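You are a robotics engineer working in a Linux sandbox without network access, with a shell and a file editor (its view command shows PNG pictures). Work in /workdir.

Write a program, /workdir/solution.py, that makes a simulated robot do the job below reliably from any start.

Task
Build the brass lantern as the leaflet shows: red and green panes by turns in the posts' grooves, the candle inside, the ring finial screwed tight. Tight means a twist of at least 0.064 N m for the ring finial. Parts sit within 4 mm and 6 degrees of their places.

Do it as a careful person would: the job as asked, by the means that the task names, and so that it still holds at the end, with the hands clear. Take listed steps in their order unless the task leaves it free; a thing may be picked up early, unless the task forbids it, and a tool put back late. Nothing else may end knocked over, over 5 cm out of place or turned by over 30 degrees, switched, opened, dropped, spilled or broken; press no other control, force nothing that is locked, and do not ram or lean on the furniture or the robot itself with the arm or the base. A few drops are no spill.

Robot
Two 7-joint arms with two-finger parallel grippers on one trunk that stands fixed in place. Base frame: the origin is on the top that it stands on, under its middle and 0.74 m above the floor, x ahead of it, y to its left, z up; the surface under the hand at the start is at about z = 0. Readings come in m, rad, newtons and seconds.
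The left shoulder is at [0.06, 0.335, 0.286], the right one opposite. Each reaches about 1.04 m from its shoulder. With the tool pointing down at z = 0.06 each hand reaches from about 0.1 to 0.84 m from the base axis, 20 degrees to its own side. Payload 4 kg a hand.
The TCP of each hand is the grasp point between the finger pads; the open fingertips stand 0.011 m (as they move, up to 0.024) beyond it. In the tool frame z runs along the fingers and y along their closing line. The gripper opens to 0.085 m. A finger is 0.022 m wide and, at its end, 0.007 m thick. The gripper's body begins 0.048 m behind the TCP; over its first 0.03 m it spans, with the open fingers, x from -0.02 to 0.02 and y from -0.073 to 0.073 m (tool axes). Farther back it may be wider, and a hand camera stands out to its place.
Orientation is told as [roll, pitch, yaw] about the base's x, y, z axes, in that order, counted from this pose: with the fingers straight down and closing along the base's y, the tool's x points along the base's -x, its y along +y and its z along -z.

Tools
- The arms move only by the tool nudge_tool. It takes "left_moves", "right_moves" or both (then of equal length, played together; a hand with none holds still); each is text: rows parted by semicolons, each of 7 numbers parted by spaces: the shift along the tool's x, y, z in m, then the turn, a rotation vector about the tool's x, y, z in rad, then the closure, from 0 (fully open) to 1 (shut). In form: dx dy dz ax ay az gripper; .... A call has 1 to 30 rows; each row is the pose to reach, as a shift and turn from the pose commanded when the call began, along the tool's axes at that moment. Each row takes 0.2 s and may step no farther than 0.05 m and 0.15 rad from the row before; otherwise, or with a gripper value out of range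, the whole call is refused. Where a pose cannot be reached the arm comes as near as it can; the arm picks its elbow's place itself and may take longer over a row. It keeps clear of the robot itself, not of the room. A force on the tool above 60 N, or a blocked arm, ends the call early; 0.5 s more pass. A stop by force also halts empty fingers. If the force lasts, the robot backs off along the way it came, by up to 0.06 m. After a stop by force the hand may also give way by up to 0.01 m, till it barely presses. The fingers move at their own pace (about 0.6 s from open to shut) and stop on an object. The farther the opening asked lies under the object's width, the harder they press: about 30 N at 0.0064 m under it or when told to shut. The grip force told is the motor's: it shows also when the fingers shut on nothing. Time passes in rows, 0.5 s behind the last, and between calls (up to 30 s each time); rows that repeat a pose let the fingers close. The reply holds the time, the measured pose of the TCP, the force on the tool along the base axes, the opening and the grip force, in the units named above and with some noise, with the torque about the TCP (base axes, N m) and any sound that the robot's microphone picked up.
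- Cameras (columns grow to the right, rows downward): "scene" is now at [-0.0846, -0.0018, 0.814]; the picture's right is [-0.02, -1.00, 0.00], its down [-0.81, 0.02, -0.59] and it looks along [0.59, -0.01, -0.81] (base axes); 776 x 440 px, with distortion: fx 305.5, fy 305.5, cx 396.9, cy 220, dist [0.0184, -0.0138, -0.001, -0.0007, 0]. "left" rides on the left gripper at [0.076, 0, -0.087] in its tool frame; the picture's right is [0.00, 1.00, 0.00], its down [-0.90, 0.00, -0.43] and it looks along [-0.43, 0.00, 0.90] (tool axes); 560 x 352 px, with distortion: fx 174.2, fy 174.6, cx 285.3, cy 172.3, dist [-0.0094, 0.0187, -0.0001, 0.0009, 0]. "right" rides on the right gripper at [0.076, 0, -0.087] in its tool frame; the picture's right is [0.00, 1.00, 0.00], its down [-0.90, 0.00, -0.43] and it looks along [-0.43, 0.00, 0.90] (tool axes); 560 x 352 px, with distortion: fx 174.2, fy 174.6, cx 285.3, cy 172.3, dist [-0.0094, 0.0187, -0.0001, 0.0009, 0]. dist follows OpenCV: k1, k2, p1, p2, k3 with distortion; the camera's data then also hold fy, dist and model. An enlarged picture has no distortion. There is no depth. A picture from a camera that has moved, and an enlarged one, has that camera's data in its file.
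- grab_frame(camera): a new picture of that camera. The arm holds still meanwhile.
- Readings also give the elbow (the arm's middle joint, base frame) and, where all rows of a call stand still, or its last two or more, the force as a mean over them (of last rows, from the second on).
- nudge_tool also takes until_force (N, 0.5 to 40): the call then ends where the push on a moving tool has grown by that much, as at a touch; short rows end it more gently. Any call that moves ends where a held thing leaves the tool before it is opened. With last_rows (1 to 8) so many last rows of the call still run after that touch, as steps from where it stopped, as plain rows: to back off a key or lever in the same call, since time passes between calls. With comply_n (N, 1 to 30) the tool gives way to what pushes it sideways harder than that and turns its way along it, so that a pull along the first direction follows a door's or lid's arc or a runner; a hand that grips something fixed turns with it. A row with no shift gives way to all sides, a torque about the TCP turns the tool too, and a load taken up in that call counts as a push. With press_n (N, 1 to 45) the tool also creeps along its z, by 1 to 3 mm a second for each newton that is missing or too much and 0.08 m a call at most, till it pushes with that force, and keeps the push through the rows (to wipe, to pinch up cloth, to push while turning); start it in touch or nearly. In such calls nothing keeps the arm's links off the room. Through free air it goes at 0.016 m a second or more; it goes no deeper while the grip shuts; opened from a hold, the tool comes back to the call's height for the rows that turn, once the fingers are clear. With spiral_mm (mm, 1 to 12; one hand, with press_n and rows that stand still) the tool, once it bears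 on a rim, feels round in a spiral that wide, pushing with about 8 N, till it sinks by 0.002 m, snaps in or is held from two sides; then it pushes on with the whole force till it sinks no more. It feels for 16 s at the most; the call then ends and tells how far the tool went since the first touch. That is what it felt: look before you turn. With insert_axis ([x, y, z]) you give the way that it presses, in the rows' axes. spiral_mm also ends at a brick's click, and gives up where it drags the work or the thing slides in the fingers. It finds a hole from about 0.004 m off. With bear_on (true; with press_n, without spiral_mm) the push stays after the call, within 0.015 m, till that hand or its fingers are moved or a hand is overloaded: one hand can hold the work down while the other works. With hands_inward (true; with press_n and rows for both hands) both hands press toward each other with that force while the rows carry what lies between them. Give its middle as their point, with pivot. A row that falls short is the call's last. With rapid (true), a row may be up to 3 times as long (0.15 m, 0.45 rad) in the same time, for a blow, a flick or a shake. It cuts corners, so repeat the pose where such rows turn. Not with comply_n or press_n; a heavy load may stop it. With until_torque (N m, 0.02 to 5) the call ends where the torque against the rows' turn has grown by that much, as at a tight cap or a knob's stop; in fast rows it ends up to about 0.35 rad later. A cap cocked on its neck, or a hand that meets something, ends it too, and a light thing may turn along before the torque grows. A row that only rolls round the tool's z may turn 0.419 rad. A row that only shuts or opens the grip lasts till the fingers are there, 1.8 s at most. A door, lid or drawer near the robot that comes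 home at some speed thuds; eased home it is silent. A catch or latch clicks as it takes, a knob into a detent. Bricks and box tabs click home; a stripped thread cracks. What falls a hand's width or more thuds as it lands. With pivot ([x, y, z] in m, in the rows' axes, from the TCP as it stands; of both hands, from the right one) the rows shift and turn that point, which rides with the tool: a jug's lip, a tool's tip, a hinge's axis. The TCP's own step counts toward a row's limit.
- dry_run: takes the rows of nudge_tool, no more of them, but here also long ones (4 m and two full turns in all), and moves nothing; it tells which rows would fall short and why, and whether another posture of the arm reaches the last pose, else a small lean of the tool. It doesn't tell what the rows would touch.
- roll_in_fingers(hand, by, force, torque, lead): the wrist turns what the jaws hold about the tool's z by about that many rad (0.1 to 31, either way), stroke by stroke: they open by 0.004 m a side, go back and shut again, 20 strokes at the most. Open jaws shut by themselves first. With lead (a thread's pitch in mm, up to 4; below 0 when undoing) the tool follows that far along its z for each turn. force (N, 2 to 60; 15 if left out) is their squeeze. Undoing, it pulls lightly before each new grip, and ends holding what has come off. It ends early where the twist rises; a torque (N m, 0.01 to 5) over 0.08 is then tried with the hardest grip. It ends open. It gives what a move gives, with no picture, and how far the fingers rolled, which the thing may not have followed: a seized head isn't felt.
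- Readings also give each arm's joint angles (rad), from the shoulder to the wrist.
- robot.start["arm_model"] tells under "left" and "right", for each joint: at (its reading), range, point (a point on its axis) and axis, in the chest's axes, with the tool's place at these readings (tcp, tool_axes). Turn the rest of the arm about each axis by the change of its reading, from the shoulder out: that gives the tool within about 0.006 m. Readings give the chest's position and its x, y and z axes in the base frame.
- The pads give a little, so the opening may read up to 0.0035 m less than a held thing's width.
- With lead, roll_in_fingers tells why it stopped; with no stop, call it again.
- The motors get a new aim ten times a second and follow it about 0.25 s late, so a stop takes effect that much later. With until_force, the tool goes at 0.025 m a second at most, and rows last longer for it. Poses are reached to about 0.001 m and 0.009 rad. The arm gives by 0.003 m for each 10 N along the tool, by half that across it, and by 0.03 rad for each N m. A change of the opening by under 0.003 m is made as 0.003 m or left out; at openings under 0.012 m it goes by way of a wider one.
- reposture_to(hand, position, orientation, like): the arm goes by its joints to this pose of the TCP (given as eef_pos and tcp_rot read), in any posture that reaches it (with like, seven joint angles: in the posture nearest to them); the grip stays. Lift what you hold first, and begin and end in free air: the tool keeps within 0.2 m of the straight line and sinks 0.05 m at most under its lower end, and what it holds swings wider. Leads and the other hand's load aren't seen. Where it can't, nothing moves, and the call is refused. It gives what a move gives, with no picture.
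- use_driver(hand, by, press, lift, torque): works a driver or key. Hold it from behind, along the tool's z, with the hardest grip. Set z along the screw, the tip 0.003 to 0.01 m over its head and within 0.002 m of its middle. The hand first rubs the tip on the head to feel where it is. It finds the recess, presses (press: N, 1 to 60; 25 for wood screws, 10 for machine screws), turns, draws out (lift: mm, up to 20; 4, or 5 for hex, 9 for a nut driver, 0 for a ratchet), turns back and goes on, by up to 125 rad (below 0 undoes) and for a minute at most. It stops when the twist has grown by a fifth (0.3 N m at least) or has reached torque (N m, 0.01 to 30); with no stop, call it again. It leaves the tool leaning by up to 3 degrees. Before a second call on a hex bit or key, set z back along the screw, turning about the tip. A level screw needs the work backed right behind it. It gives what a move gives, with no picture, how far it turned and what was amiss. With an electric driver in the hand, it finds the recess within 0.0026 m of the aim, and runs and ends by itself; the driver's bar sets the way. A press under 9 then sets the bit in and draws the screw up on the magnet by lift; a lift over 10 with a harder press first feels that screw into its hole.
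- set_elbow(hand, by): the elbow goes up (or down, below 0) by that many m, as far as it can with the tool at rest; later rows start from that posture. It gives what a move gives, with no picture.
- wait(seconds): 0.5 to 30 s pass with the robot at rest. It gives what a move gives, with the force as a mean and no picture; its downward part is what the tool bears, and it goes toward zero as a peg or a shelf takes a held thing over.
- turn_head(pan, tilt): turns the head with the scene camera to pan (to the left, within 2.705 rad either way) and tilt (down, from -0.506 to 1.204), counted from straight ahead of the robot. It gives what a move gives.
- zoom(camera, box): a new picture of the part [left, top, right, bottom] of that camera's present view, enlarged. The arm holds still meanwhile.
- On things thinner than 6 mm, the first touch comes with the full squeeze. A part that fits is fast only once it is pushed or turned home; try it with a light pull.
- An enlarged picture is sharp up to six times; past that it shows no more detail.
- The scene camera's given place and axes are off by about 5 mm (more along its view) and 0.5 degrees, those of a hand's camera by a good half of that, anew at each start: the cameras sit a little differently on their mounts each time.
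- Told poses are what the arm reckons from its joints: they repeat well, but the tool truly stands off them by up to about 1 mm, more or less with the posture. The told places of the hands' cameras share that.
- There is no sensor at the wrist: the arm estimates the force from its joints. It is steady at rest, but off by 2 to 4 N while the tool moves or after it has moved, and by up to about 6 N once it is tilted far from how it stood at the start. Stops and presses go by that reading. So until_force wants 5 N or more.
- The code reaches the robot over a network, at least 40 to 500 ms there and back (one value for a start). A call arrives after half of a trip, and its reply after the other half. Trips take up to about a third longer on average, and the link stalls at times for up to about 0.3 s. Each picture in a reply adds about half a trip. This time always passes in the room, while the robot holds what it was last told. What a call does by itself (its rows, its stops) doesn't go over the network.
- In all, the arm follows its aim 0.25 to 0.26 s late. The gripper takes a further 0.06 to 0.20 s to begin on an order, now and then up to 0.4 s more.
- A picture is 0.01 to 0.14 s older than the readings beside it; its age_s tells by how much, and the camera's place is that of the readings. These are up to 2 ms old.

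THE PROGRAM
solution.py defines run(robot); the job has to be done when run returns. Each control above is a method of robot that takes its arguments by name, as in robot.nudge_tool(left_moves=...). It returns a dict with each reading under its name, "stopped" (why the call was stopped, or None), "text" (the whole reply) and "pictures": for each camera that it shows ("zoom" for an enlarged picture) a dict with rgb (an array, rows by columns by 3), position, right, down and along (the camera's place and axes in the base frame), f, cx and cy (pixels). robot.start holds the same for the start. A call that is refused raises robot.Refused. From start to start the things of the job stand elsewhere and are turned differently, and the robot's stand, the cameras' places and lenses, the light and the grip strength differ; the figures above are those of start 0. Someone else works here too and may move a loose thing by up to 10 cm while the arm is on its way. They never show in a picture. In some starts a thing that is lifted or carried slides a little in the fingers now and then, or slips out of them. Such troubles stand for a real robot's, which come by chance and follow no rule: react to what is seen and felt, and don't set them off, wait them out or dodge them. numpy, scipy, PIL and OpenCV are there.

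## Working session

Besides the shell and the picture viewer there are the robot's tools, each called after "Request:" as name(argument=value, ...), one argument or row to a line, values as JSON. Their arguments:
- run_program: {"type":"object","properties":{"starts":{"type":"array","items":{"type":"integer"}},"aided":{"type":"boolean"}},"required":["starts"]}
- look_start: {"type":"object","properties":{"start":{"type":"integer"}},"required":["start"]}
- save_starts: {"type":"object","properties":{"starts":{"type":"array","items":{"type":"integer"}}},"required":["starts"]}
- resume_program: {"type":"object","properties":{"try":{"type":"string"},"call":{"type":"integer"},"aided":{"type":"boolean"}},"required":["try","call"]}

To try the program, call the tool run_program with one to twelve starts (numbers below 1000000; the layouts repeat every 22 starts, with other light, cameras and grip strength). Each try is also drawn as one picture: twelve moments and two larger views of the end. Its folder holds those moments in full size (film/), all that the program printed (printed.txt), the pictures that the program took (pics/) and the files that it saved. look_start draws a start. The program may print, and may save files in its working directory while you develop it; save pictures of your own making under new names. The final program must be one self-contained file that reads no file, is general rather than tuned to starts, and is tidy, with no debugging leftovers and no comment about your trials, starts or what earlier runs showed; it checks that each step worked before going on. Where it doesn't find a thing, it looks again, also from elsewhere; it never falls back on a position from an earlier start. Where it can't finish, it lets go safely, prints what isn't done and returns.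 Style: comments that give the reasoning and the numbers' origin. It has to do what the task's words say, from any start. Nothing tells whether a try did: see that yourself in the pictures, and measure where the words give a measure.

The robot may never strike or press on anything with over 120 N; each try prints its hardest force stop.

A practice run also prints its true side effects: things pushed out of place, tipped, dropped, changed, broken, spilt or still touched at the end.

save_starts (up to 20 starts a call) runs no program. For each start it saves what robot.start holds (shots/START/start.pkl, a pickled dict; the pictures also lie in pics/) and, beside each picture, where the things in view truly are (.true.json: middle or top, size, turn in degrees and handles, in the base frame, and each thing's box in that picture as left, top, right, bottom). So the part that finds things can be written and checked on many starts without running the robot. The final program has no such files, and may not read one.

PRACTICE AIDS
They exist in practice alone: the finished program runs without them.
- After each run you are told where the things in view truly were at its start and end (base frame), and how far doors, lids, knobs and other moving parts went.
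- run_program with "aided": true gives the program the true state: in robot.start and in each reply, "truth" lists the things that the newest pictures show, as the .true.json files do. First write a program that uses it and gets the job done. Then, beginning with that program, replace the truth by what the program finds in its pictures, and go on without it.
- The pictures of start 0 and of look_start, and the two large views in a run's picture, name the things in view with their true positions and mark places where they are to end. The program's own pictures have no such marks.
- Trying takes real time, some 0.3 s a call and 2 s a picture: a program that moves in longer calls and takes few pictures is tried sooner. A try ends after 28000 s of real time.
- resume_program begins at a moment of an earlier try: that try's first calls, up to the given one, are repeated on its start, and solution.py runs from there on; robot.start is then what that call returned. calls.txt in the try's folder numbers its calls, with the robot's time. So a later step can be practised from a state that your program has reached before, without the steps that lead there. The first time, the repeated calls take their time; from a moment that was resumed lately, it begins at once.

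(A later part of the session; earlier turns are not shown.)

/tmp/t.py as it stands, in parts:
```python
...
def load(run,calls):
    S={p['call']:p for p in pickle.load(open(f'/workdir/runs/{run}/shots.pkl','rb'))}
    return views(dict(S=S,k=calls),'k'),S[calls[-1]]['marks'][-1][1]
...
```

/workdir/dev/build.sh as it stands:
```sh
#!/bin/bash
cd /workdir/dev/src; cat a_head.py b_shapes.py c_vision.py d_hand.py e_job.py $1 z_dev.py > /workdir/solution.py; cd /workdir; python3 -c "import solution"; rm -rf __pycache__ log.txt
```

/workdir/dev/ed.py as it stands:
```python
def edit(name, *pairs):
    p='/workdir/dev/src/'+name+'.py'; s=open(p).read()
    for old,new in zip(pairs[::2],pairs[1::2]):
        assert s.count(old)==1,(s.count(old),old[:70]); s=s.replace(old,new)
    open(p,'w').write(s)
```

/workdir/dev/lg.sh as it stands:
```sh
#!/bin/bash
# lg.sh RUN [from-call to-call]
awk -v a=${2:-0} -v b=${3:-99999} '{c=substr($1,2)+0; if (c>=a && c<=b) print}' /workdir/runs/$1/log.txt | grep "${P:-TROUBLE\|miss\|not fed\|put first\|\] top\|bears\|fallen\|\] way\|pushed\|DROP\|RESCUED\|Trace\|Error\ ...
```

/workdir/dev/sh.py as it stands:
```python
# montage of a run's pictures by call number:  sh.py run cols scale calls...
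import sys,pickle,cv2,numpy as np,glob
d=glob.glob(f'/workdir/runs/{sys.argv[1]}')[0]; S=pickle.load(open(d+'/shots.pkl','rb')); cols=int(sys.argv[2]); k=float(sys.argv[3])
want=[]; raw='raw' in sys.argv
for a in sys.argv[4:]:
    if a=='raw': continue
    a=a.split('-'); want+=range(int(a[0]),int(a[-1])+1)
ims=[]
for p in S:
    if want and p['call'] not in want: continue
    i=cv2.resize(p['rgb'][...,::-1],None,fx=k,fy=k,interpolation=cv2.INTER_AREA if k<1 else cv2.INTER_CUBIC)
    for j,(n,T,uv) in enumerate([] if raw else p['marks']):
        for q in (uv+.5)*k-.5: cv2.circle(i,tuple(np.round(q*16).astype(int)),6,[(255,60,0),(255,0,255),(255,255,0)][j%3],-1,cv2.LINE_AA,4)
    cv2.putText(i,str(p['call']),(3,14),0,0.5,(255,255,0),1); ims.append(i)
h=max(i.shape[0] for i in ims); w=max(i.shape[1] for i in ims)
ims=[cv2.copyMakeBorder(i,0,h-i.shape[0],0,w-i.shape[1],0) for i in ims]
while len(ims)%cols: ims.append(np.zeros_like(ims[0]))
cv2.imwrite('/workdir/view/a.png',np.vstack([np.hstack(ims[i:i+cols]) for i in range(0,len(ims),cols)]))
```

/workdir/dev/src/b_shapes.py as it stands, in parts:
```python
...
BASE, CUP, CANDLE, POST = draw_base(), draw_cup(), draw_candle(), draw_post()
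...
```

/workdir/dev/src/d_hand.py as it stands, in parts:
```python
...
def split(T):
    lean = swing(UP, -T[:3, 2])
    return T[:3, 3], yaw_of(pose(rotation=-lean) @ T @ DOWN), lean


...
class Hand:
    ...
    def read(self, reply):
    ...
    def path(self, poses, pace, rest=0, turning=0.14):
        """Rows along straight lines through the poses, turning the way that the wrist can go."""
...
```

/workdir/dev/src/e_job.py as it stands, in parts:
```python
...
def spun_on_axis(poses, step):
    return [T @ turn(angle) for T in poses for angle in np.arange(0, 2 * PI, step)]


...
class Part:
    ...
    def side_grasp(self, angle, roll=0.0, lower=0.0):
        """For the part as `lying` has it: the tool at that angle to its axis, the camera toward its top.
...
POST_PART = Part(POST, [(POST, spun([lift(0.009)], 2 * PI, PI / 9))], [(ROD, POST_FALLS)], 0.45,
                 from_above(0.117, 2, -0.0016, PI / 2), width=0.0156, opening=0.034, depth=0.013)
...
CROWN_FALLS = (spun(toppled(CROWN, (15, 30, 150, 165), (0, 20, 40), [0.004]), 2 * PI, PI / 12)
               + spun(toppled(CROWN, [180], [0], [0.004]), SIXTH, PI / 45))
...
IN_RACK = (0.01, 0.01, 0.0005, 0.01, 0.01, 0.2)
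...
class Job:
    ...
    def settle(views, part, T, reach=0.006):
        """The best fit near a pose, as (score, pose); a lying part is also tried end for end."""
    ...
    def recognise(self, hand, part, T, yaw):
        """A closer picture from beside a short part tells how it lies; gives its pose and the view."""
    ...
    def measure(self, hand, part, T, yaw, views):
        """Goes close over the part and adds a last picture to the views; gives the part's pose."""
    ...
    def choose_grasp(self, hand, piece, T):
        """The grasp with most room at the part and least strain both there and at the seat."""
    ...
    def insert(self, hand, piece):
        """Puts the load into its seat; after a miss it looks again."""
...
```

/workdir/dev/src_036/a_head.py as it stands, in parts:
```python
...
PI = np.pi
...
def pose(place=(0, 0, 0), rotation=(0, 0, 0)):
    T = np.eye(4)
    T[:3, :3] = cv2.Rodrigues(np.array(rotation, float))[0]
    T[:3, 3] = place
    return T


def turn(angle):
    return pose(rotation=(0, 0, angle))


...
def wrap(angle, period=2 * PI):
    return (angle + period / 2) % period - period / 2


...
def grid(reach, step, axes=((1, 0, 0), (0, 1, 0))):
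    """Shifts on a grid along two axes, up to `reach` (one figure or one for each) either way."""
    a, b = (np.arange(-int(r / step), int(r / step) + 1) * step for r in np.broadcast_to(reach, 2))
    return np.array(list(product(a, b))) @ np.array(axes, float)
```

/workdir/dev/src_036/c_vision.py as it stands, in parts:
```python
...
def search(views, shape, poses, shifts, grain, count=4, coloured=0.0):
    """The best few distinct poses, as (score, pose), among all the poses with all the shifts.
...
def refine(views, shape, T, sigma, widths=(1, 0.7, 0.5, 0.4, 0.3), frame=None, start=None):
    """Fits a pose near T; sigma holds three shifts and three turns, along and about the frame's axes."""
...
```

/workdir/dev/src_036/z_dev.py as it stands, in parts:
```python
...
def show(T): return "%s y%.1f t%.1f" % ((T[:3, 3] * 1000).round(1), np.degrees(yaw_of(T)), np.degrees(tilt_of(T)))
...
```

```bash
cd /workdir; P='weight\|TROUBLE\|gripped\|believe\|nudge\|set down\|sorted' W=210 dev/lg.sh 041_start163 | head -70
```

```text
[3 260]    . nudge r [ 0.3974 -0.2634  0.1709] F [-1.9, -0.8, 0.4] M [-0.11, -0.32, 0.3] w 0.0343 q7 -1.379  
[4 260] believe post 0.55 tint 0.87 [ 402.6 -259.     8.8] y-9.2 t0.3 [-0. -0.  1.]
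[5 266]    . nudge r [ 0.4011 -0.2611  0.1559] F [-1.3, -0.5, 1.4] M [-0.23, -0.24, 0.04] w 0.0343 q7 0.951  
[6 268]    . nudge r [ 0.4001 -0.2605  0.1255] F [-1.6, 0.0, -0.1] M [-0.1, -0.18, 0.17] w 0.0343 q7 0.909  
[7 269]    . nudge r [ 0.4004 -0.2602  0.1255] F [-1.4, 0.3, 0.0] M [-0.12, -0.21, 0.25] w 0.0163 q7 0.908  
[7 269] gripped 0.0163 [ 400.2 -258.7  125.5] y80.8 t179.8
[8 271]    . nudge r [ 0.3997 -0.2601  0.1555] F [-3.4, 1.0, -6.6] M [-0.03, -0.1, 0.1] w 0.0161 q7 0.96  
[8 271] weight 6.6 post
[8 271] TROUBLE the post binds in its rack
[9 272]    . nudge r [ 0.3995 -0.2601  0.1554] F [-3.2, 0.5, -6.5] M [-0.04, -0.01, 0.08] w 0.0161 q7 0.96  
[10 274]    . nudge r [ 0.4008 -0.2612  0.1607] F [-2.0, 0.7, -5.9] M [-0.12, 0.08, 0.24] w 0.0161 q7 0.962  
[11 277]    . nudge r [ 0.4014 -0.2605  0.1449] F [-2.1, 0.1, 0.7] M [-0.16, -0.35, 0.09] w 0.0156 q7 0.937 stopped in row 13 (right hand): the force on the tool changed by as much as was asked; the 
[12 282]    . nudge r [ 0.3999 -0.2604  0.141 ] F [-1.6, 0.9, -1.2] M [-0.16, -0.26, 0.21] w 0.0156 q7 0.927 stopped in row 3 (right hand): it sank and bears again, or is held from two sides; the com {'the righ
[13 284]    . nudge r [ 0.4001 -0.2601  0.126 ] F [-0.4, 1.2, 1.2] M [-0.37, -0.09, 0.31] w 0.0156 q7 0.902 stopped in row 7 (right hand): the force on the tool changed by as much as was asked; the  
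[13 284] set down [ 403.2 -258.5    9. ] y-9.0 t0.9
[14 286]    . nudge r [ 0.4001 -0.26    0.126 ] F [-0.6, 1.3, 0.8] M [-0.36, -0.06, 0.32] w 0.0305 q7 0.904  
[15 287]    . nudge r [ 0.3987 -0.2606  0.1658] F [-1.0, 1.8, -1.3] M [-0.38, -0.17, 0.09] w 0.0307 q7 0.972  
[16 290]    . nudge r [ 0.4538 -0.2498  0.2798] F [-1.8, -0.4, 0.0] M [-0.08, -0.3, 0.23] w 0.0847 q7 2.168  
[18 294]    . nudge r [ 0.4876 -0.2495  0.2804] F [-2.4, 0.7, 1.0] M [-0.18, -0.4, 0.25] w 0.0847 q7 0.241  
[20 299]    . nudge r [ 0.4703 -0.2799  0.2793] F [-0.5, 0.9, 1.1] M [-0.23, -0.03, 0.31] w 0.0847 q7 -1.658  
[21 299] sorted post 0.79 mid [ 455.2 -272.5   66.7] [ 0. -0.  1.]
[21 299] sorted post 0.77 mid [ 399.8 -262.9   67.4] [ 0.   -0.01  1.  ]
[21 299] sorted post 0.76 mid [ 408.6 -210.6   67.1] [-0.   -0.01  1.  ]
[21 299] sorted post 0.76 mid [ 417.  -158.3   67.1] [-0.   -0.01  1.  ]
[21 299] sorted post 0.72 mid [ 472.2 -167.4   66.4] [-0. -0.  1.]
[21 299] sorted post 0.68 mid [ 463.7 -219.7   66.4] [-0.01 -0.01  1.  ]
[22 333]    . nudge r [ 0.4095 -0.2122  0.1714] F [-1.5, -0.3, 1.1] M [0.04, -0.16, 0.18] w 0.0341 q7 0.881  
[23 333] believe post 0.57 tint 0.92 [ 410.2 -211.2    8.3] y-9.2 t0.4 [ 0.   -0.01  1.  ]
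[24 335]    . nudge r [ 0.41   -0.2141  0.1543] F [-1.1, 0.7, 1.2] M [-0.17, -0.13, 0.2] w 0.0341 q7 0.864  
[25 337]    . nudge r [ 0.4087 -0.2135  0.1258] F [0.0, 0.9, 1.9] M [-0.33, 0.12, 0.23] w 0.0341 q7 0.813  
[26 339]    . nudge r [ 0.4088 -0.2135  0.1261] F [0.1, 0.9, 2.2] M [-0.33, 0.13, 0.23] w 0.0156 q7 0.813  
[26 339] gripped 0.0156 [ 408.6 -212.   126.1] y80.5 t179.5
[27 340]    . nudge r [ 0.4087 -0.2129  0.1554] F [-2.5, 0.5, 0.7] M [-0.17, -0.31, 0.3] w 0.0156 q7 0.85  
[27 340] weight 1.5 post
[28 344]    . nudge r [0.4756 0.0296 0.1569] F [-1.3, 2.3, -0.1] M [-0.5, -0.21, 0.18] w 0.0156 q7 1.061  
[30 346]    . nudge r [0.4765 0.0287 0.1514] F [-1.9, 1.1, 0.3] M [-0.47, -0.26, 0.27] w 0.0156 q7 1.063  
[31 349]    . nudge r [0.4763 0.0292 0.1298] F [0.0, 2.9, 1.2] M [-0.51, 0.02, 0.17] w 0.0156 q7 1.051 stopped in row 12 (right hand): the force on the tool changed by as much as was asked; the 
[32 350]    . nudge r [0.4763 0.0292 0.1297] F [0.2, 3.4, 0.9] M [-0.48, 0.01, 0.17] w 0.0336 q7 1.051  
[33 352]    . nudge r [0.477  0.0307 0.1852] F [0.1, 0.9, 2.1] M [-0.11, 0.06, 0.34] w 0.0336 q7 1.089  
[35 354]    . nudge r [ 0.4177 -0.1606  0.1706] F [-0.4, -0.5, 2.4] M [-0.16, -0.22, 0.26] w 0.0336 q7 0.756  
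[36 354] believe post 0.59 tint 0.93 [ 418.7 -159.1    8.4] y-9.4 t0.4 [ 0.   -0.01  1.  ]
[37 356]    . nudge r [ 0.4178 -0.1612  0.1552] F [-1.1, 0.4, 0.5] M [-0.15, -0.17, 0.14] w 0.0336 q7 0.716  
[38 359]    . nudge r [ 0.4174 -0.1616  0.1252] F [-2.2, 2.3, 0.1] M [-0.26, -0.4, 0.22] w 0.0336 q7 0.682  
[39 360]    . nudge r [ 0.4176 -0.1616  0.1254] F [-2.1, 2.4, 0.3] M [-0.26, -0.42, 0.22] w 0.0156 q7 0.682  
[39 360] gripped 0.0156 [ 417.4 -160.2  125.4] y80.8 t179.5
[40 362]    . nudge r [ 0.4177 -0.1611  0.1553] F [-3.0, 1.3, 1.7] M [-0.18, -0.6, 0.23] w 0.0156 q7 0.716  
[40 362] weight -1.4 post
[41 366]    . nudge r [0.4238 0.0587 0.1566] F [-1.1, -0.7, -1.2] M [-0.08, -0.04, 0.22] w 0.0156 q7 1.864  
[43 368]    . nudge r [0.4236 0.059  0.1518] F [-1.1, -0.8, -0.6] M [-0.07, -0.06, 0.36] w 0.0156 q7 1.866  
[44 372]    . nudge r [0.424  0.0583 0.129 ] F [-0.6, 0.2, 0.4] M [-0.08, -0.26, 0.26] w 0.0156 q7 1.855 stopped in row 13 (right hand): the force on the tool changed by as much as was asked; the 
[45 373]    . nudge r [0.4239 0.0582 0.1289] F [-1.4, 0.5, -0.2] M [-0.08, -0.24, 0.27] w 0.0336 q7 1.854  
[46 374]    . nudge r [0.4226 0.0609 0.1853] F [-0.1, 0.0, 1.9] M [-0.14, -0.13, 0.26] w 0.0336 q7 1.894  
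```

```bash
cd /workdir; ls runs/037_start163; ls shots | head -30; python3 - <<'E'
import json,glob
import numpy as np
for d in sorted(glob.glob('shots/*'),key=lambda s:int(s.split('/')[1]))[:24]:
    fs=glob.glob(d+'/pics/*scene*.true.json') or glob.glob(d+'/*scene*.true.json')
    if not fs: print(d,'none'); continue
    t=json.load(open(fs[0]))
    things=t if isinstance(t,list) else t.get('things',t)
    P=[x for x in things if 'post' in x['name']]
    if not P: print(d,'no posts');continue
    key='middle' if 'middle' in P[0] else 'top'
    xy=np.array([p[key][:2] for p in P]); c=xy-xy.mean(0); u,s,vt=np.linalg.svd(c)
    ang=np.degrees(np.arctan2(vt[0,1],vt[0,0]))%180-90
    print(d,len(P),round(ang,1),[ [v for k,v in p.items() if 'turn' in k][0] for p in P])
E
```

```text
calls.txt
film
film.png
log.txt
pics
printed.txt
shots.pkl
solution.py
states.pkl
0
1
10
11
12
13
14
15
16
17
18
19
2
22
23
24
25
26
27
28
29
3
30
31
32
33
34
35
36
37Traceback (most recent call last):
  File "<stdin>", line 11, in <module>
KeyError: 'top'
```

```bash
cd /workdir; for r in runs/033_* runs/035_* runs/037_*; do echo "$(basename $r): $(grep 'believe post' $r/log.txt | head -6 | sed -E 's/.*post ([0-9.]+) tint.* y(-?[0-9.]+) t.*/\2(\1)/' | tr '\n' ' ')"; done
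```

```text
033_start111: -0.2(0.65) 0.1(0.66) -0.0(0.63) 0.4(0.7) -0.1(0.71) 0.1(0.72) 
033_start112: -1.5(0.64) -1.8(0.58) -2.0(0.59) -1.8(0.63) -1.6(0.61) -1.8(0.65) 
033_start116: 0.3(0.65) 0.1(0.63) -0.2(0.55) 0.5(0.6) -0.2(0.67) 0.3(0.6) 
033_start118: 0.1(0.69) 0.1(0.68) 0.4(0.59) -0.1(0.57) 0.4(0.55) -0.1(0.6) 
033_start119: 0.6(0.64) 0.3(0.67) -0.4(0.64) 0.3(0.66) -0.1(0.71) 0.0(0.69) 
033_start120: 0.2(0.65) 0.5(0.66) -0.2(0.64) 0.2(0.7) -0.2(0.66) 0.1(0.66) 
033_start121: 0.4(0.66) 0.2(0.65) 0.5(0.63) 0.1(0.69) 0.4(0.63) 0.0(0.65) 
033_start126: -0.3(0.66) 0.2(0.69) -0.2(0.63) 0.4(0.69) 0.1(0.71) -0.2(0.72) 
035_start132: -0.2(0.63) -0.2(0.61) -0.1(0.62) 0.3(0.66) -0.2(0.71) 0.0(0.71) 
035_start135: -0.2(0.6) -0.3(0.59) 0.4(0.59) -0.2(0.64) 0.3(0.61) -0.0(0.66) 
035_start136: -0.5(0.62) -0.2(0.65) -0.1(0.66) -0.1(0.71) 0.1(0.68) 0.1(0.74) 
035_start137: 0.9(0.67) -0.2(0.66) -0.0(0.61) 0.7(0.65) -0.1(0.69) 0.9(0.68) 
035_start139: -0.1(0.67) -0.3(0.68) -0.1(0.69) 0.3(0.72) -0.1(0.76) -0.1(0.75) 
035_start144: 0.6(0.79) -6.0(0.66) -4.4(0.69) -4.3(0.72) -3.9(0.7) -30.1(0.26) 
035_start145: 0.1(0.67) -0.2(0.65) -0.3(0.63) 0.4(0.67) -0.1(0.7) -0.1(0.71) 
035_start146: -0.2(0.65) -0.1(0.63) 0.1(0.63) 0.6(0.67) -0.0(0.7) 0.5(0.68) 
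035_start147: -0.2(0.66) -0.1(0.66) -0.1(0.66) 0.4(0.66) -0.1(0.74) -0.5(0.7) 
035_start149: -0.0(0.67) -0.0(0.67) 0.4(0.69) -0.1(0.72) 0.5(0.68) 0.0(0.75) 
035_start150: -0.2(0.61) -0.3(0.63) 0.0(0.61) -0.0(0.68) 0.4(0.64) -0.1(0.69) 
035_start151: 0.1(0.68) -0.3(0.63) -0.2(0.64) -0.1(0.64) 0.3(0.68) 0.0(0.74) 
037_start154: 0.0(0.65) -0.0(0.63) -0.1(0.64) 0.5(0.71) -0.1(0.69) -0.0(0.73) 
037_start155: 0.8(0.66) -0.3(0.68) -0.1(0.64) -0.3(0.79) -0.2(0.74) -0.1(0.73) 
037_start156: -1.1(0.69) -2.1(0.66) -1.8(0.63) -1.8(0.7) -1.3(0.67) -1.4(0.7) 
037_start157: 0.1(0.69) -0.3(0.69) 0.2(0.66) -0.1(0.71) 0.3(0.68) -0.1(0.72) 
037_start158: -0.5(0.59) -0.2(0.59) -0.1(0.62) 0.2(0.67) 0.6(0.62) 0.0(0.7) 
037_start159: -0.3(0.67) -0.1(0.65) -0.1(0.63) 0.0(0.71) 0.4(0.67) 0.1(0.71) 
037_start160: 0.3(0.64) 0.2(0.65) 0.2(0.65) -0.4(0.58) 0.2(0.6) -0.3(0.66) 
037_start161: -0.2(0.64) -0.2(0.64) -0.0(0.64) 0.5(0.66) -0.2(0.72) -0.0(0.72) 
037_start162: 0.4(0.69) 0.3(0.66) 0.4(0.7) -0.1(0.73) 0.4(0.71) -0.0(0.73) 
037_start163: -8.5(0.56) 
037_start164: 0.2(0.63) 0.4(0.67) -0.1(0.6) -0.2(0.61) 0.0(0.61) 0.3(0.66) 
037_start165: 0.5(0.63) -0.0(0.57) 0.4(0.62) -0.1(0.67) -0.0(0.66) 0.2(0.64) 
```

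```bash
cd /workdir; python3 dev/sh.py 041_start163 2 1 4 23; P='survey post\|set down\|plan' W=420 dev/lg.sh 037_start163 0 125
```

```text
[47 103] survey post [(0.68, '[ 457. -153.    9.] y0.0 t0.0'), (0.62, '[ 397. -261.    9.] y-160.0 t0.0'), (0.61, '[ 457. -204.    9.] y20.0 t0.0'), (0.58, '[ 454. -261.    9.] y-160.0 t0.0'), (0.53, '[ 400. -210.    9.] y-140.0 t0.0'), (0.53, '[ 403. -153.    9.] y0.0 t0.0')]
[51 115] plan 4.55 False [ 516.4 -371.1   21.9] y161.6 t90.0 stand 0.2
[68 147] plan 4.1 False [ 550.3 -375.5   21.9] y-175.9 t90.0 stand 0.2
[75 166] set down [ 550.  -375.5   22.7] y157.3 t90.0
[81 177] plan 0.08 True [ 558. -267.    8.] y-67.5 t0.0 stand 0.2
[88 196] set down [ 558.1 -267.5    8. ] y-67.5 t0.2
```

View /workdir/view/a.png

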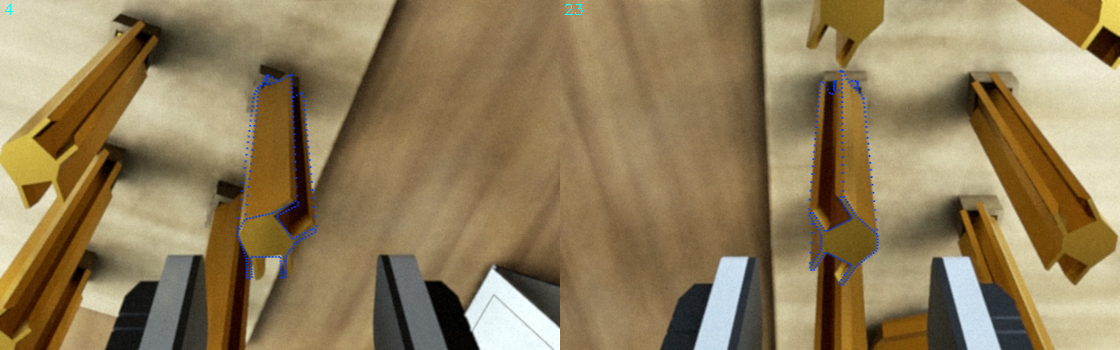

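```bash
cd /workdir; cat dev/t_33.py | head -40; sed -n 95,263p dev/src/c_vision.py
```

```text
exec(open('/workdir/dev/t_31.py').read().split("ims=[]\nfor run")[0])
def from_state(run,k=0):
    S=pickle.load(open(f'/workdir/runs/{run}/states.pkl','rb')); s=S[sorted(S)[k]]; A=np.array
    j=job(A(s['base']['right']),()); j.holders=list(A(s['holders'])); j.loose={P[n]:[(0.7,T) for T in A(Ts)] for n,Ts in s['loose'].items()}
    j.close_in=lambda *a:None; j.take=lambda *a:None; j.set_down=lambda h,T,*a:T
    return j
    def explain(self, shape, T):
        """Uses up a known thing's edges, to 2.5 mm either side. Only panes let others show through."""
        _, points, _ = self.edges(shape, inv(self.T) @ T)
        for (u, v), depth in zip(self.pixels(points), points[:, 2]):
            cv2.circle(self.fresh, (round(u), round(v)), round(0.0025 * self.f / depth), 0, -1)
        if shape.colour not in PANES:
            self.blockers.append((shape, T))

    def tint(self, colour):
        """For each pixel, how much of the colour there is within 3 pixels of it."""
        return cv2.dilate(self.paint(colour), np.ones((7, 7)))

    def edges(self, shape, T):
        """The edge points in sight of a shape posed at T in the camera's frame.

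        Gives their numbers, their places in that frame and their normals in the picture.
        """
        eye = inv(T)[:3, 3]
        own = shape.outline(eye)
        points = apply(T, own)
        pixels = self.pixels(points)
        run = self.pixels(points + 1e-4 * shape.tangents @ T[:3, :3].T) - pixels
        # An edge seen nearly end on (under a quarter of its length) has no direction to speak of.
        seen = (points[:, 2] > 0.02) & self.shows(pixels) & (norm(run, axis=1) * points[:, 2] > 0.25e-4 * self.f)
        seen[seen] = ~shape.hides(own[seen], eye)
        for other, place in self.blockers:
            to_other = inv(place) @ self.T
            seen[seen] = ~other.hides(apply(to_other, points[seen]), to_other[:3, 3])
        return np.flatnonzero(seen), points[seen], unit(run[seen])[:, ::-1] * (-1, 1)


def match(view, shape, T, shifts, grain, coloured):
    """How well the shape fits the picture at T moved by each of the shifts, to within `grain`."""
    to_camera = inv(view.T)
    middle = shifts.mean(0)
    seen_at = to_camera @ pose(middle) @ T
    _, points, normals = view.edges(shape, seen_at)
    if len(points) < 12:
        return np.full(len(shifts), np.nan)
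    every = len(points) // 150 + 1
    points, normals = points[::every], normals[::every]
    scale = view.f / np.median(points[:, 2])
    pixels = view.pixels(points + ((shifts - middle) @ to_camera[:3, :3].T)[:, None])
    u, v = np.moveaxis(np.clip(pixels + 0.5, 0, view.size - 1).astype(int), -1, 0)
    bins = np.round(np.arctan2(normals[:, 1], normals[:, 0]) / PI * view.BINS).astype(int) % view.BINS
    score = (view.edge_maps(max(2, round(grain * scale)))[bins, v, u] * view.fresh[v, u]).mean(1)
    if coloured:
        # The colour should lie just inside the outline and not just outside it.
        beside = np.vstack([normals, -normals]) * 1.2 * grain * scale
        far = 2 * np.vstack([points, points])
        far[:, :2] += beside * far[:, 2:] / view.f
        inside = shape.hides(apply(inv(seen_at), far), inv(seen_at)[:3, 3])
        paint = view.sample(view.paint(shape.colour), np.hstack([pixels, pixels]) + beside)
        # A thing seen edge on has next to no inside; then its colour on the outline counts instead.
        on_outline = view.sample(view.paint(shape.colour), pixels).mean(1)
        within = (paint[:, inside].sum(1) + 10 * on_outline) / (inside.sum() + 10)
        score = (score + within - paint[:, ~inside].sum(1) / max((~inside).sum(), 1)) / 2
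    return score


def agreement(views, shape, T, grain):
    """How well the shape's edges and colour fit all the pictures at T."""
    return np.nan_to_num([match(view, shape, T, np.zeros((1, 3)), grain, True) for view in views]).mean()


def search(views, shape, poses, shifts, grain, count=4, coloured=0.0):
    """The best few distinct poses, as (score, pose), among all the poses with all the shifts.

    With `coloured` the shape's colour counts, and must show on that share of its outline in each picture.
    """
    found, tints = [], [(view, view.tint(shape.colour)) for view in views if coloured]
    for T in poses:
        live = shifts
        for (view, tint), (count_of_marks, least) in product(tints, ((3, 0.4 * coloured), (15, coloured))):
            marks = apply(T, shape.points[::len(shape.points) // count_of_marks])
            live = live[view.sample(tint, view.project(marks + live[:, None])).mean(1) > least]
        # Which edges are in sight is worked out anew for each square of 6 cm.
        squares = np.round(live / 0.06) @ (1, 100, 10000)
        for square in np.unique(squares):
            near = live[squares == square]
            scores = np.nan_to_num([match(view, shape, T, near, grain, coloured) for view in views]).mean(0)
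            found += [(scores[k], pose(near[k]) @ T) for k in np.argsort(-scores)[:6]]
    best = []
    for score, T in sorted(found, key=lambda f: -f[0]):
        if all(mismatch(shape, T, other) > 2 * grain for _, other in best):
            best.append((score, T))
            if len(best) == count:
                break
    return best


def alike(shape, T, like):
    """Of the poses that leave the shape where T has it, the one turned most like `like`."""
    between = inv(T) @ like
    angle = np.arctan2(between[1, 0] - between[0, 1], between[0, 0] + between[1, 1])
    return T @ turn(angle - wrap(angle, shape.period) if shape.period else angle)


def mismatch(shape, A, B):
    """How far the farthest corner of the shape moves between two poses."""
    return norm(apply(alike(shape, A, B), shape.corners) - apply(B, shape.corners), axis=1).max()


def fit(views, shape, model, sigma, widths, x=None):
    """Draws the shape's edges onto the pictures' edges; gives the unknowns and a score of 0 to 1.

    model(x, view) is the shape's pose in that camera's frame, sigma how far each unknown may be
    from 0. Each edge point is pulled by all edges across it, weighted by a bell whose width (mm)
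    shrinks step by step, so that no single wrong edge decides.
    """
    sigma = np.array(sigma, float)
    x = np.zeros(len(sigma)) if x is None else x
    score = 0.0
    for width in widths:
        slopes, offsets, beliefs = [], [], []
        for view in views:
            numbers, points, normals = view.edges(shape, model(x, view))
            if len(numbers) < 6:
                continue
            pixels = view.pixels(points)
            bell = max(width * MM * view.f / np.median(points[:, 2]), 0.9)
            moved = [model(x + 1e-3 * step, view) for step in np.diag(sigma)]
            slopes.append(np.column_stack([
                ((view.pixels(apply(T, shape.outline(inv(T)[:3, 3])[numbers])) - pixels) * normals).sum(1)
                for T in moved]) * 1e3 / bell)
            across = np.linspace(-3, 3, 25)
            u, v = np.moveaxis(pixels[:, None] + bell * across[:, None] * normals[:, None], -1, 0).astype("f")
            gx, gy = (cv2.remap(g, u, v, cv2.INTER_LINEAR)
                      for g in view.gradients(max(1, 2 ** round(np.log2(bell / 4)))))
            g = np.sqrt(view.contrast(gx, gy, normals[:, None]))
            before, here, after = g[:, :-2], g[:, 1:-1], g[:, 2:]
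            apex = 0.5 * (before - after) / np.minimum(before - 2 * here + after, -1e-9)
            offsets.append(across[1:-1] + np.clip(apex, -0.5, 0.5) * (across[1] - across[0]))
            beliefs.append(((here > before) & (here >= after)) * view.belief(here ** 2))
        if not slopes:
            return x, 0.0
        slopes, offsets, beliefs = np.vstack(slopes), np.vstack(offsets), np.vstack(beliefs)
        step = np.zeros(len(x))
        for _ in range(8):
            pull = beliefs * np.exp(-0.5 * (offsets - (slopes @ step)[:, None]) ** 2)
            support = pull.sum(1)
            pull /= (support + 0.15)[:, None]  # 0.15 stands for "this edge does not show"
            pull *= min(1, 40 / len(pull))  # neighbours err alike, so all count as 40 at most
            step = np.linalg.solve(slopes.T @ (slopes * pull.sum(1)[:, None]) + np.eye(len(x)),
                                   slopes.T @ (pull * offsets).sum(1) - x / sigma)
        x = x + step * sigma
        score = np.minimum(support, 1).mean()
    return x, score


def refine(views, shape, T, sigma, widths=(1, 0.7, 0.5, 0.4, 0.3), frame=None, start=None):
    """Fits a pose near T; sigma holds three shifts and three turns, along and about the frame's axes."""
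    frame = pose(T[:3, 3]) if frame is None else frame
    inner = inv(frame) @ T
    cameras = {view: inv(view.T) @ frame for view in views}
    x = None
    if start is not None:
        moved = inv(frame) @ start @ inv(inner)
        x = np.r_[moved[:3, 3], rotation_of(moved)]
    x, score = fit(views, shape, lambda x, view: cameras[view] @ pose(x[:3], x[3:]) @ inner, sigma, widths, x)
    return score, frame @ pose(x[:3], x[3:]) @ inner


def locate(views, shape, T, poses, shifts, sigma, frame=None):
    """Searches close pictures round T to 1.5 mm, fits the best few finds and gives the best one."""
    fits = [refine(views, shape, T, sigma, frame=frame, start=alike(shape, find, T))
            for _, find in search(views, shape, poses, shifts, 0.0015)]
    return max(fits, key=lambda f: f[0])
```

```bash
cd /workdir; sed -n 1,30p dev/t_31.py; cat > dev/t_41.py <<'E'
exec(open('/workdir/dev/t_33.py').read())
v=load('041_start163',[4])
T0=pose((0.397,-0.261,0.009))@turn(np.radians(-160))
s,T=Job.settle(v,POST_PART,T0,0.012); print(s,show(T))
finds=search(v,POST,spun_on_axis([T0],0.1),grid(0.012,0.0015),0.0015,12)
for s,U in finds:
    r,V=refine(v,POST,U,IN_RACK); print(round(s,2),show(U),'->',round(r,2),show(V))
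for y in (-9,-4,0,4):
    r,V=refine(v,POST,pose((0.4026,-0.259,0.0088))@turn(np.radians(y)),IN_RACK); print(y,'->',round(r,2),show(V))
E
python3 dev/t_41.py
```

```text
import sys; sys.argv=['','pane']; exec(open('/workdir/dev/t_multi.py').read().split("ims=[]; VERBOSE")[0])
VERBOSE=True
def load(run,calls):
    S={p['call']:p for p in pickle.load(open(f'/workdir/runs/{run}/shots.pkl','rb'))}
    return views(dict(S=S,k=calls),'k')
def job(base,done):
    j=mock(dict(hand='left',base=base,others={},holders=[],word='pane'))
    for k,p in enumerate(j.pieces): p.done=k in done
    return j
ims=[]
for run,wide,close,xy,base,done in (('031_start4',(210,212,214),(225,227,229),(0.477,0.24),pose((0.502,0.061,0))@turn(np.radians(49)),(2,3,4,5,8)),
                         ('031_start4',(275,277,279),None,(0.56,0.24),pose((0.502,0.061,0))@turn(np.radians(49)),(2,3,4,5,8,9)),
                         ('031_start8',(214,216,218),(220,222,224),(0.47,0.245),pose((0.572,0.063,0))@turn(np.radians(57)),(2,3,4,5))):
    S=[p['call'] for p in pickle.load(open(f'/workdir/runs/{run}/shots.pkl','rb'))]
    j=job(base,done); vs=load(run,wide); j.look_round=lambda *a:vs; t=time.time(); print(run,wide)
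    j.sort_out(*xy,PANE_PARTS); print('  t',round(time.time()-t)); ims+=[draw(v,0.75) for v in vs]
    for part in PANE_PARTS:
      f=list(j.loose[part])
      for k,(m,U) in enumerate(f):
        if askew(U) and not lies(U):
            j.loose[part]=[x for i,x in enumerate(f) if i!=k]; t=time.time()
            try:
                if close: vc=load(run,close); j.look_round=lambda *a:vc; U=j.study_fallen(j.busy,part,U); ims+=[draw(v,0.75) for v in vc]
                j.plan_rescue(j.busy,next(p for p in j.pieces[10:] if p.part is part),U); print('  plan t',round(time.time()-t))
            except Trouble as e: print('  TROUBLE',e)
            j.loose[part]=f
sheet(ims,3)
    leaning 0.49 0.46 [-0. -0.  1.] [ 0.   -0.01  1.  ]
0.48970835630733905 [ 402.6 -259.     8.8] y-9.2 t0.3
0.8 [ 403.  -259.5    9. ] y-5.3 t0.0 -> 0.46 [ 402.  -259.     8.8] y-5.3 t0.3
0.76 [ 401.5 -259.5    9. ] y6.2 t0.0 -> 0.48 [ 401.9 -258.9    8.7] y-0.6 t0.2
0.71 [ 403. -261.    9.] y-22.5 t0.0 -> 0.49 [ 402.6 -259.     8.8] y-9.2 t0.3
0.69 [ 403.  -262.5    9. ] y-11.0 t0.0 -> 0.46 [ 402.2 -259.     8.8] y-6.0 t0.3
0.67 [ 401.5 -259.5    9. ] y-16.8 t0.0 -> 0.47 [ 402.4 -259.     8.8] y-7.2 t0.3
0.63 [ 401.5 -258.     9. ] y-28.2 t0.0 -> 0.32 [ 401.5 -258.3    8.9] y-24.7 t0.1
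0.62 [ 401.5 -253.5    9. ] y-28.2 t0.0 -> 0.33 [ 402.1 -254.5    9.1] y-18.9 t0.4
0.59 [ 403.  -259.5    9. ] y17.6 t0.0 -> 0.48 [ 401.8 -258.9    8.7] y-0.2 t0.2
0.58 [ 400.  -259.5    9. ] y-137.1 t0.0 -> 0.26 [ 400.7 -259.3    8.8] y-138.7 t0.2
0.58 [ 403.  -259.5    9. ] y40.5 t0.0 -> 0.25 [ 402.  -260.4    9. ] y46.2 t0.3
0.57 [ 403.  -259.5    9. ] y109.3 t0.0 -> 0.33 [ 403.4 -260.5    9. ] y107.4 t0.1
0.57 [ 403.  -262.5    9. ] y46.3 t0.0 -> 0.26 [ 402.2 -260.5    8.9] y46.3 t0.3
-9 -> 0.46 [ 402.1 -259.     8.6] y-5.6 t0.3
-4 -> 0.46 [ 401.8 -258.9    8.5] y-2.3 t0.3
0 -> 0.47 [ 401.8 -258.8    8.5] y-1.6 t0.3
4 -> 0.48 [ 401.9 -258.8    8.5] y-0.6 t0.2
```

```bash
cd /workdir; cat > /tmp/e.py <<'E'
import sys; sys.path.insert(0,'/workdir/dev'); from ed import edit
edit('e_job','''        T = self.measure(hand, part, T, split(T @ self.choose_grasp(hand, piece, T))[1], views)
        self.home[part] = T
''','''        T = self.measure(hand, part, T, self.grasp_yaw(hand, piece, T), views)
        # Seen from aside, a post's turn may be misjudged by 10 degrees, and the grip would twist its tray by that.
        if part is POST_PART and abs(wrap(self.grasp_yaw(hand, piece, T) - split(hand.T)[1], PI)) > 0.1:
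            T = self.measure(hand, part, T, self.grasp_yaw(hand, piece, T), [])
        self.home[part] = T
''','''self.recognise(hand, part, T, split(T @ self.choose_grasp(hand, piece, T))[1])''','''self.recognise(hand, part, T, self.grasp_yaw(hand, piece, T))''',
'''        T = self.measure(hand, part, T, split(T @ self.choose_grasp(hand, piece, T))[1], [])
''','''        T = self.measure(hand, part, T, self.grasp_yaw(hand, piece, T), [])
''','''        return grasps[min(both, key=both.get)]
''','''        return grasps[min(both, key=both.get)]

    def grasp_yaw(self, hand, piece, T):
        return split(T @ self.choose_grasp(hand, piece, T))[1]
''')
E
python3 /tmp/e.py; dev/build.sh t_gen.py; awk 'length>120 && !/note\(|mark\(/ {print FILENAME": "FNR": "length}' dev/src/[a-e]_*.py
```

```text
dev/src/e_job.py: 97: 124
dev/src/e_job.py: 528: 123
```

Request:
resume_program(
  try="037_start163",
  call=122,
  aided=false,
)

```text
start 163: the program ran to its end; ended at 311 s after 32 calls; force stops 0; side effects: none; picture: runs/042_start163/film.png
truly, at the start (base frame, m): lantern base middle [0.424, -0.001, 0.013], turned 31.0 degrees; grooved post middle [0.401, -0.26, 0.067], turned 0.0 degrees; grooved post middle [0.401, -0.207, 0.067], turned 0.0 degrees; grooved post middle [0.4, -0.154, 0.067], turned 0.0 degrees; grooved post middle [0.457, -0.26, 0.067], turned 0.0 degrees; grooved post middle [0.457, -0.207, 0.067], turned 0.0 degrees; grooved post middle [0.456, -0.154, 0.067], turned 0.0 degrees; red pane middle [0.567, 0.237, 0.058], turned 91.0 degrees; green pane middle [0.497, 0.236, 0.058], turned 91.0 degrees; red pane middle [0.532, 0.237, 0.058], turned 91.0 degrees; green pane middle [0.427, 0.235, 0.058], turned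 91.0 degrees; red pane middle [0.392, 0.235, 0.058], turned 91.0 degrees; green pane middle [0.462, 0.236, 0.058], turned 91.0 degrees; candle cup middle [0.533, -0.423, 0.014], turned -172.0 degrees; lantern candle middle [0.52, -0.237, 0.039], turned -168.0 degrees; lantern crown middle [0.547, 0.401, 0.022], turned -72.0 degrees
truly, at the end (base frame, m): lantern base middle [0.424, -0.001, 0.013], turned 31.0 degrees; grooved post middle [0.475, 0.03, 0.071], turned 31.0 degrees; grooved post middle [0.423, 0.059, 0.071], turned 91.0 degrees; grooved post middle [0.4, -0.154, 0.067], turned 0.0 degrees; grooved post middle [0.456, -0.26, 0.067], turned 0.0 degrees; grooved post middle [0.456, -0.207, 0.067], turned 0.0 degrees; grooved post middle [0.456, -0.154, 0.067], turned 0.0 degrees; red pane middle [0.567, 0.237, 0.058], turned 91.0 degrees; green pane middle [0.497, 0.236, 0.058], turned 91.0 degrees; red pane middle [0.532, 0.237, 0.058], turned 91.0 degrees; green pane middle [0.427, 0.235, 0.058], turned 91.0 degrees; red pane middle [0.392, 0.235, 0.058], turned 91.0 degrees; green pane middle [0.462, 0.236, 0.058], turned 91.0 degrees; candle cup middle [0.424, 0.0, 0.026], turned -142.0 degrees; lantern candle middle [0.423, 0.0, 0.049], turned -138.0 degrees; lantern crown middle [0.547, 0.401, 0.022], turned -72.0 degrees
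Not done. Not in place: 4 x post, 3 x red pane, 3 x green pane, 1 x crown, 1 x roof, 1 x finial.
```

```bash
cd /workdir; P='weight\|TROUBLE\|gripped\|believe' W=210 dev/lg.sh 042_start163; sed -n '96,98p;527,529p' dev/src/e_job.py
```

```text
[4 260] believe post 0.58 tint 0.91 [ 401.8 -259.1    8.7] y-0.2 t0.2 [ 0. -0.  1.]
[6 266] believe post 0.58 tint 0.93 [ 401.9 -259.7    8.5] y-0.1 t0.4 [ 0.   -0.01  1.  ]
[9 272] gripped 0.0156 [ 400.9 -260.5  125. ] y89.9 t179.3
[10 274] weight 0.9 post
[19 288] believe post 0.68 tint 0.99 [ 402.5 -206.     8.8] y0.9 t0.4 [ 0.   -0.01  1.  ]
[21 291] believe post 0.58 tint 0.93 [ 401.8 -206.7    8.4] y-0.2 t0.4 [ 0.   -0.01  1.  ]
[24 297] gripped 0.0156 [ 400.8 -207.5  125.5] y89.6 t179.6
[25 298] weight 1.4 post
        leans = (0, PI / 2, 0), (0.4, SLANT, 0), (0.4, PI - SLANT, 0), (1.5, PI / 2, 0.3), (1.5, PI / 2, -0.3)
        return [(extra + 20 * lower, self.side_grasp(angle, roll, lower) @ turn(spin)) for (extra, angle, roll), lower, spin
                in product(leans, np.arange(0, self.waist - 0.01, 0.014), (0, PI))]
                view.blockers += self.lantern(hand)
            finds = search(views, shape, part.rests[0][1] + CROWN_FALLS, grid(0.027, 0.003) + middle * (1, 1, 0), 0.003, 2)
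            poses = [lift(h) @ V for _, U in finds for V in turned(U, apply(U, shape.middle), grid(0.22, 0.07))
```

```bash
cd /workdir; cat > /tmp/e.py <<'E'
import sys; sys.path.insert(0,'/workdir/dev'); from ed import edit
edit('e_job','''        return [(extra + 20 * lower, self.side_grasp(angle, roll, lower) @ turn(spin)) for (extra, angle, roll), lower, spin
                in product(leans, np.arange(0, self.waist - 0.01, 0.014), (0, PI))]
''','''        lowers = np.arange(0, self.waist - 0.01, 0.014)
        return [(extra + 20 * lower, self.side_grasp(angle, roll, lower) @ turn(spin))
                for (extra, angle, roll), lower, spin in product(leans, lowers, (0, PI))]
''','''            finds = search(views, shape, part.rests[0][1] + CROWN_FALLS, grid(0.027, 0.003) + middle * (1, 1, 0), 0.003, 2)
''','''            places = grid(0.027, 0.003) + middle * (1, 1, 0)
            finds = search(views, shape, part.rests[0][1] + CROWN_FALLS, places, 0.003, 2)
''')
E
python3 /tmp/e.py; dev/build.sh; rm -rf dev/src_042; cp -r dev/src dev/src_042; rm -rf runs/037_*/pics runs/03[89]_*/pics runs/04[012]_*/pics
```

```text
(no output)
```

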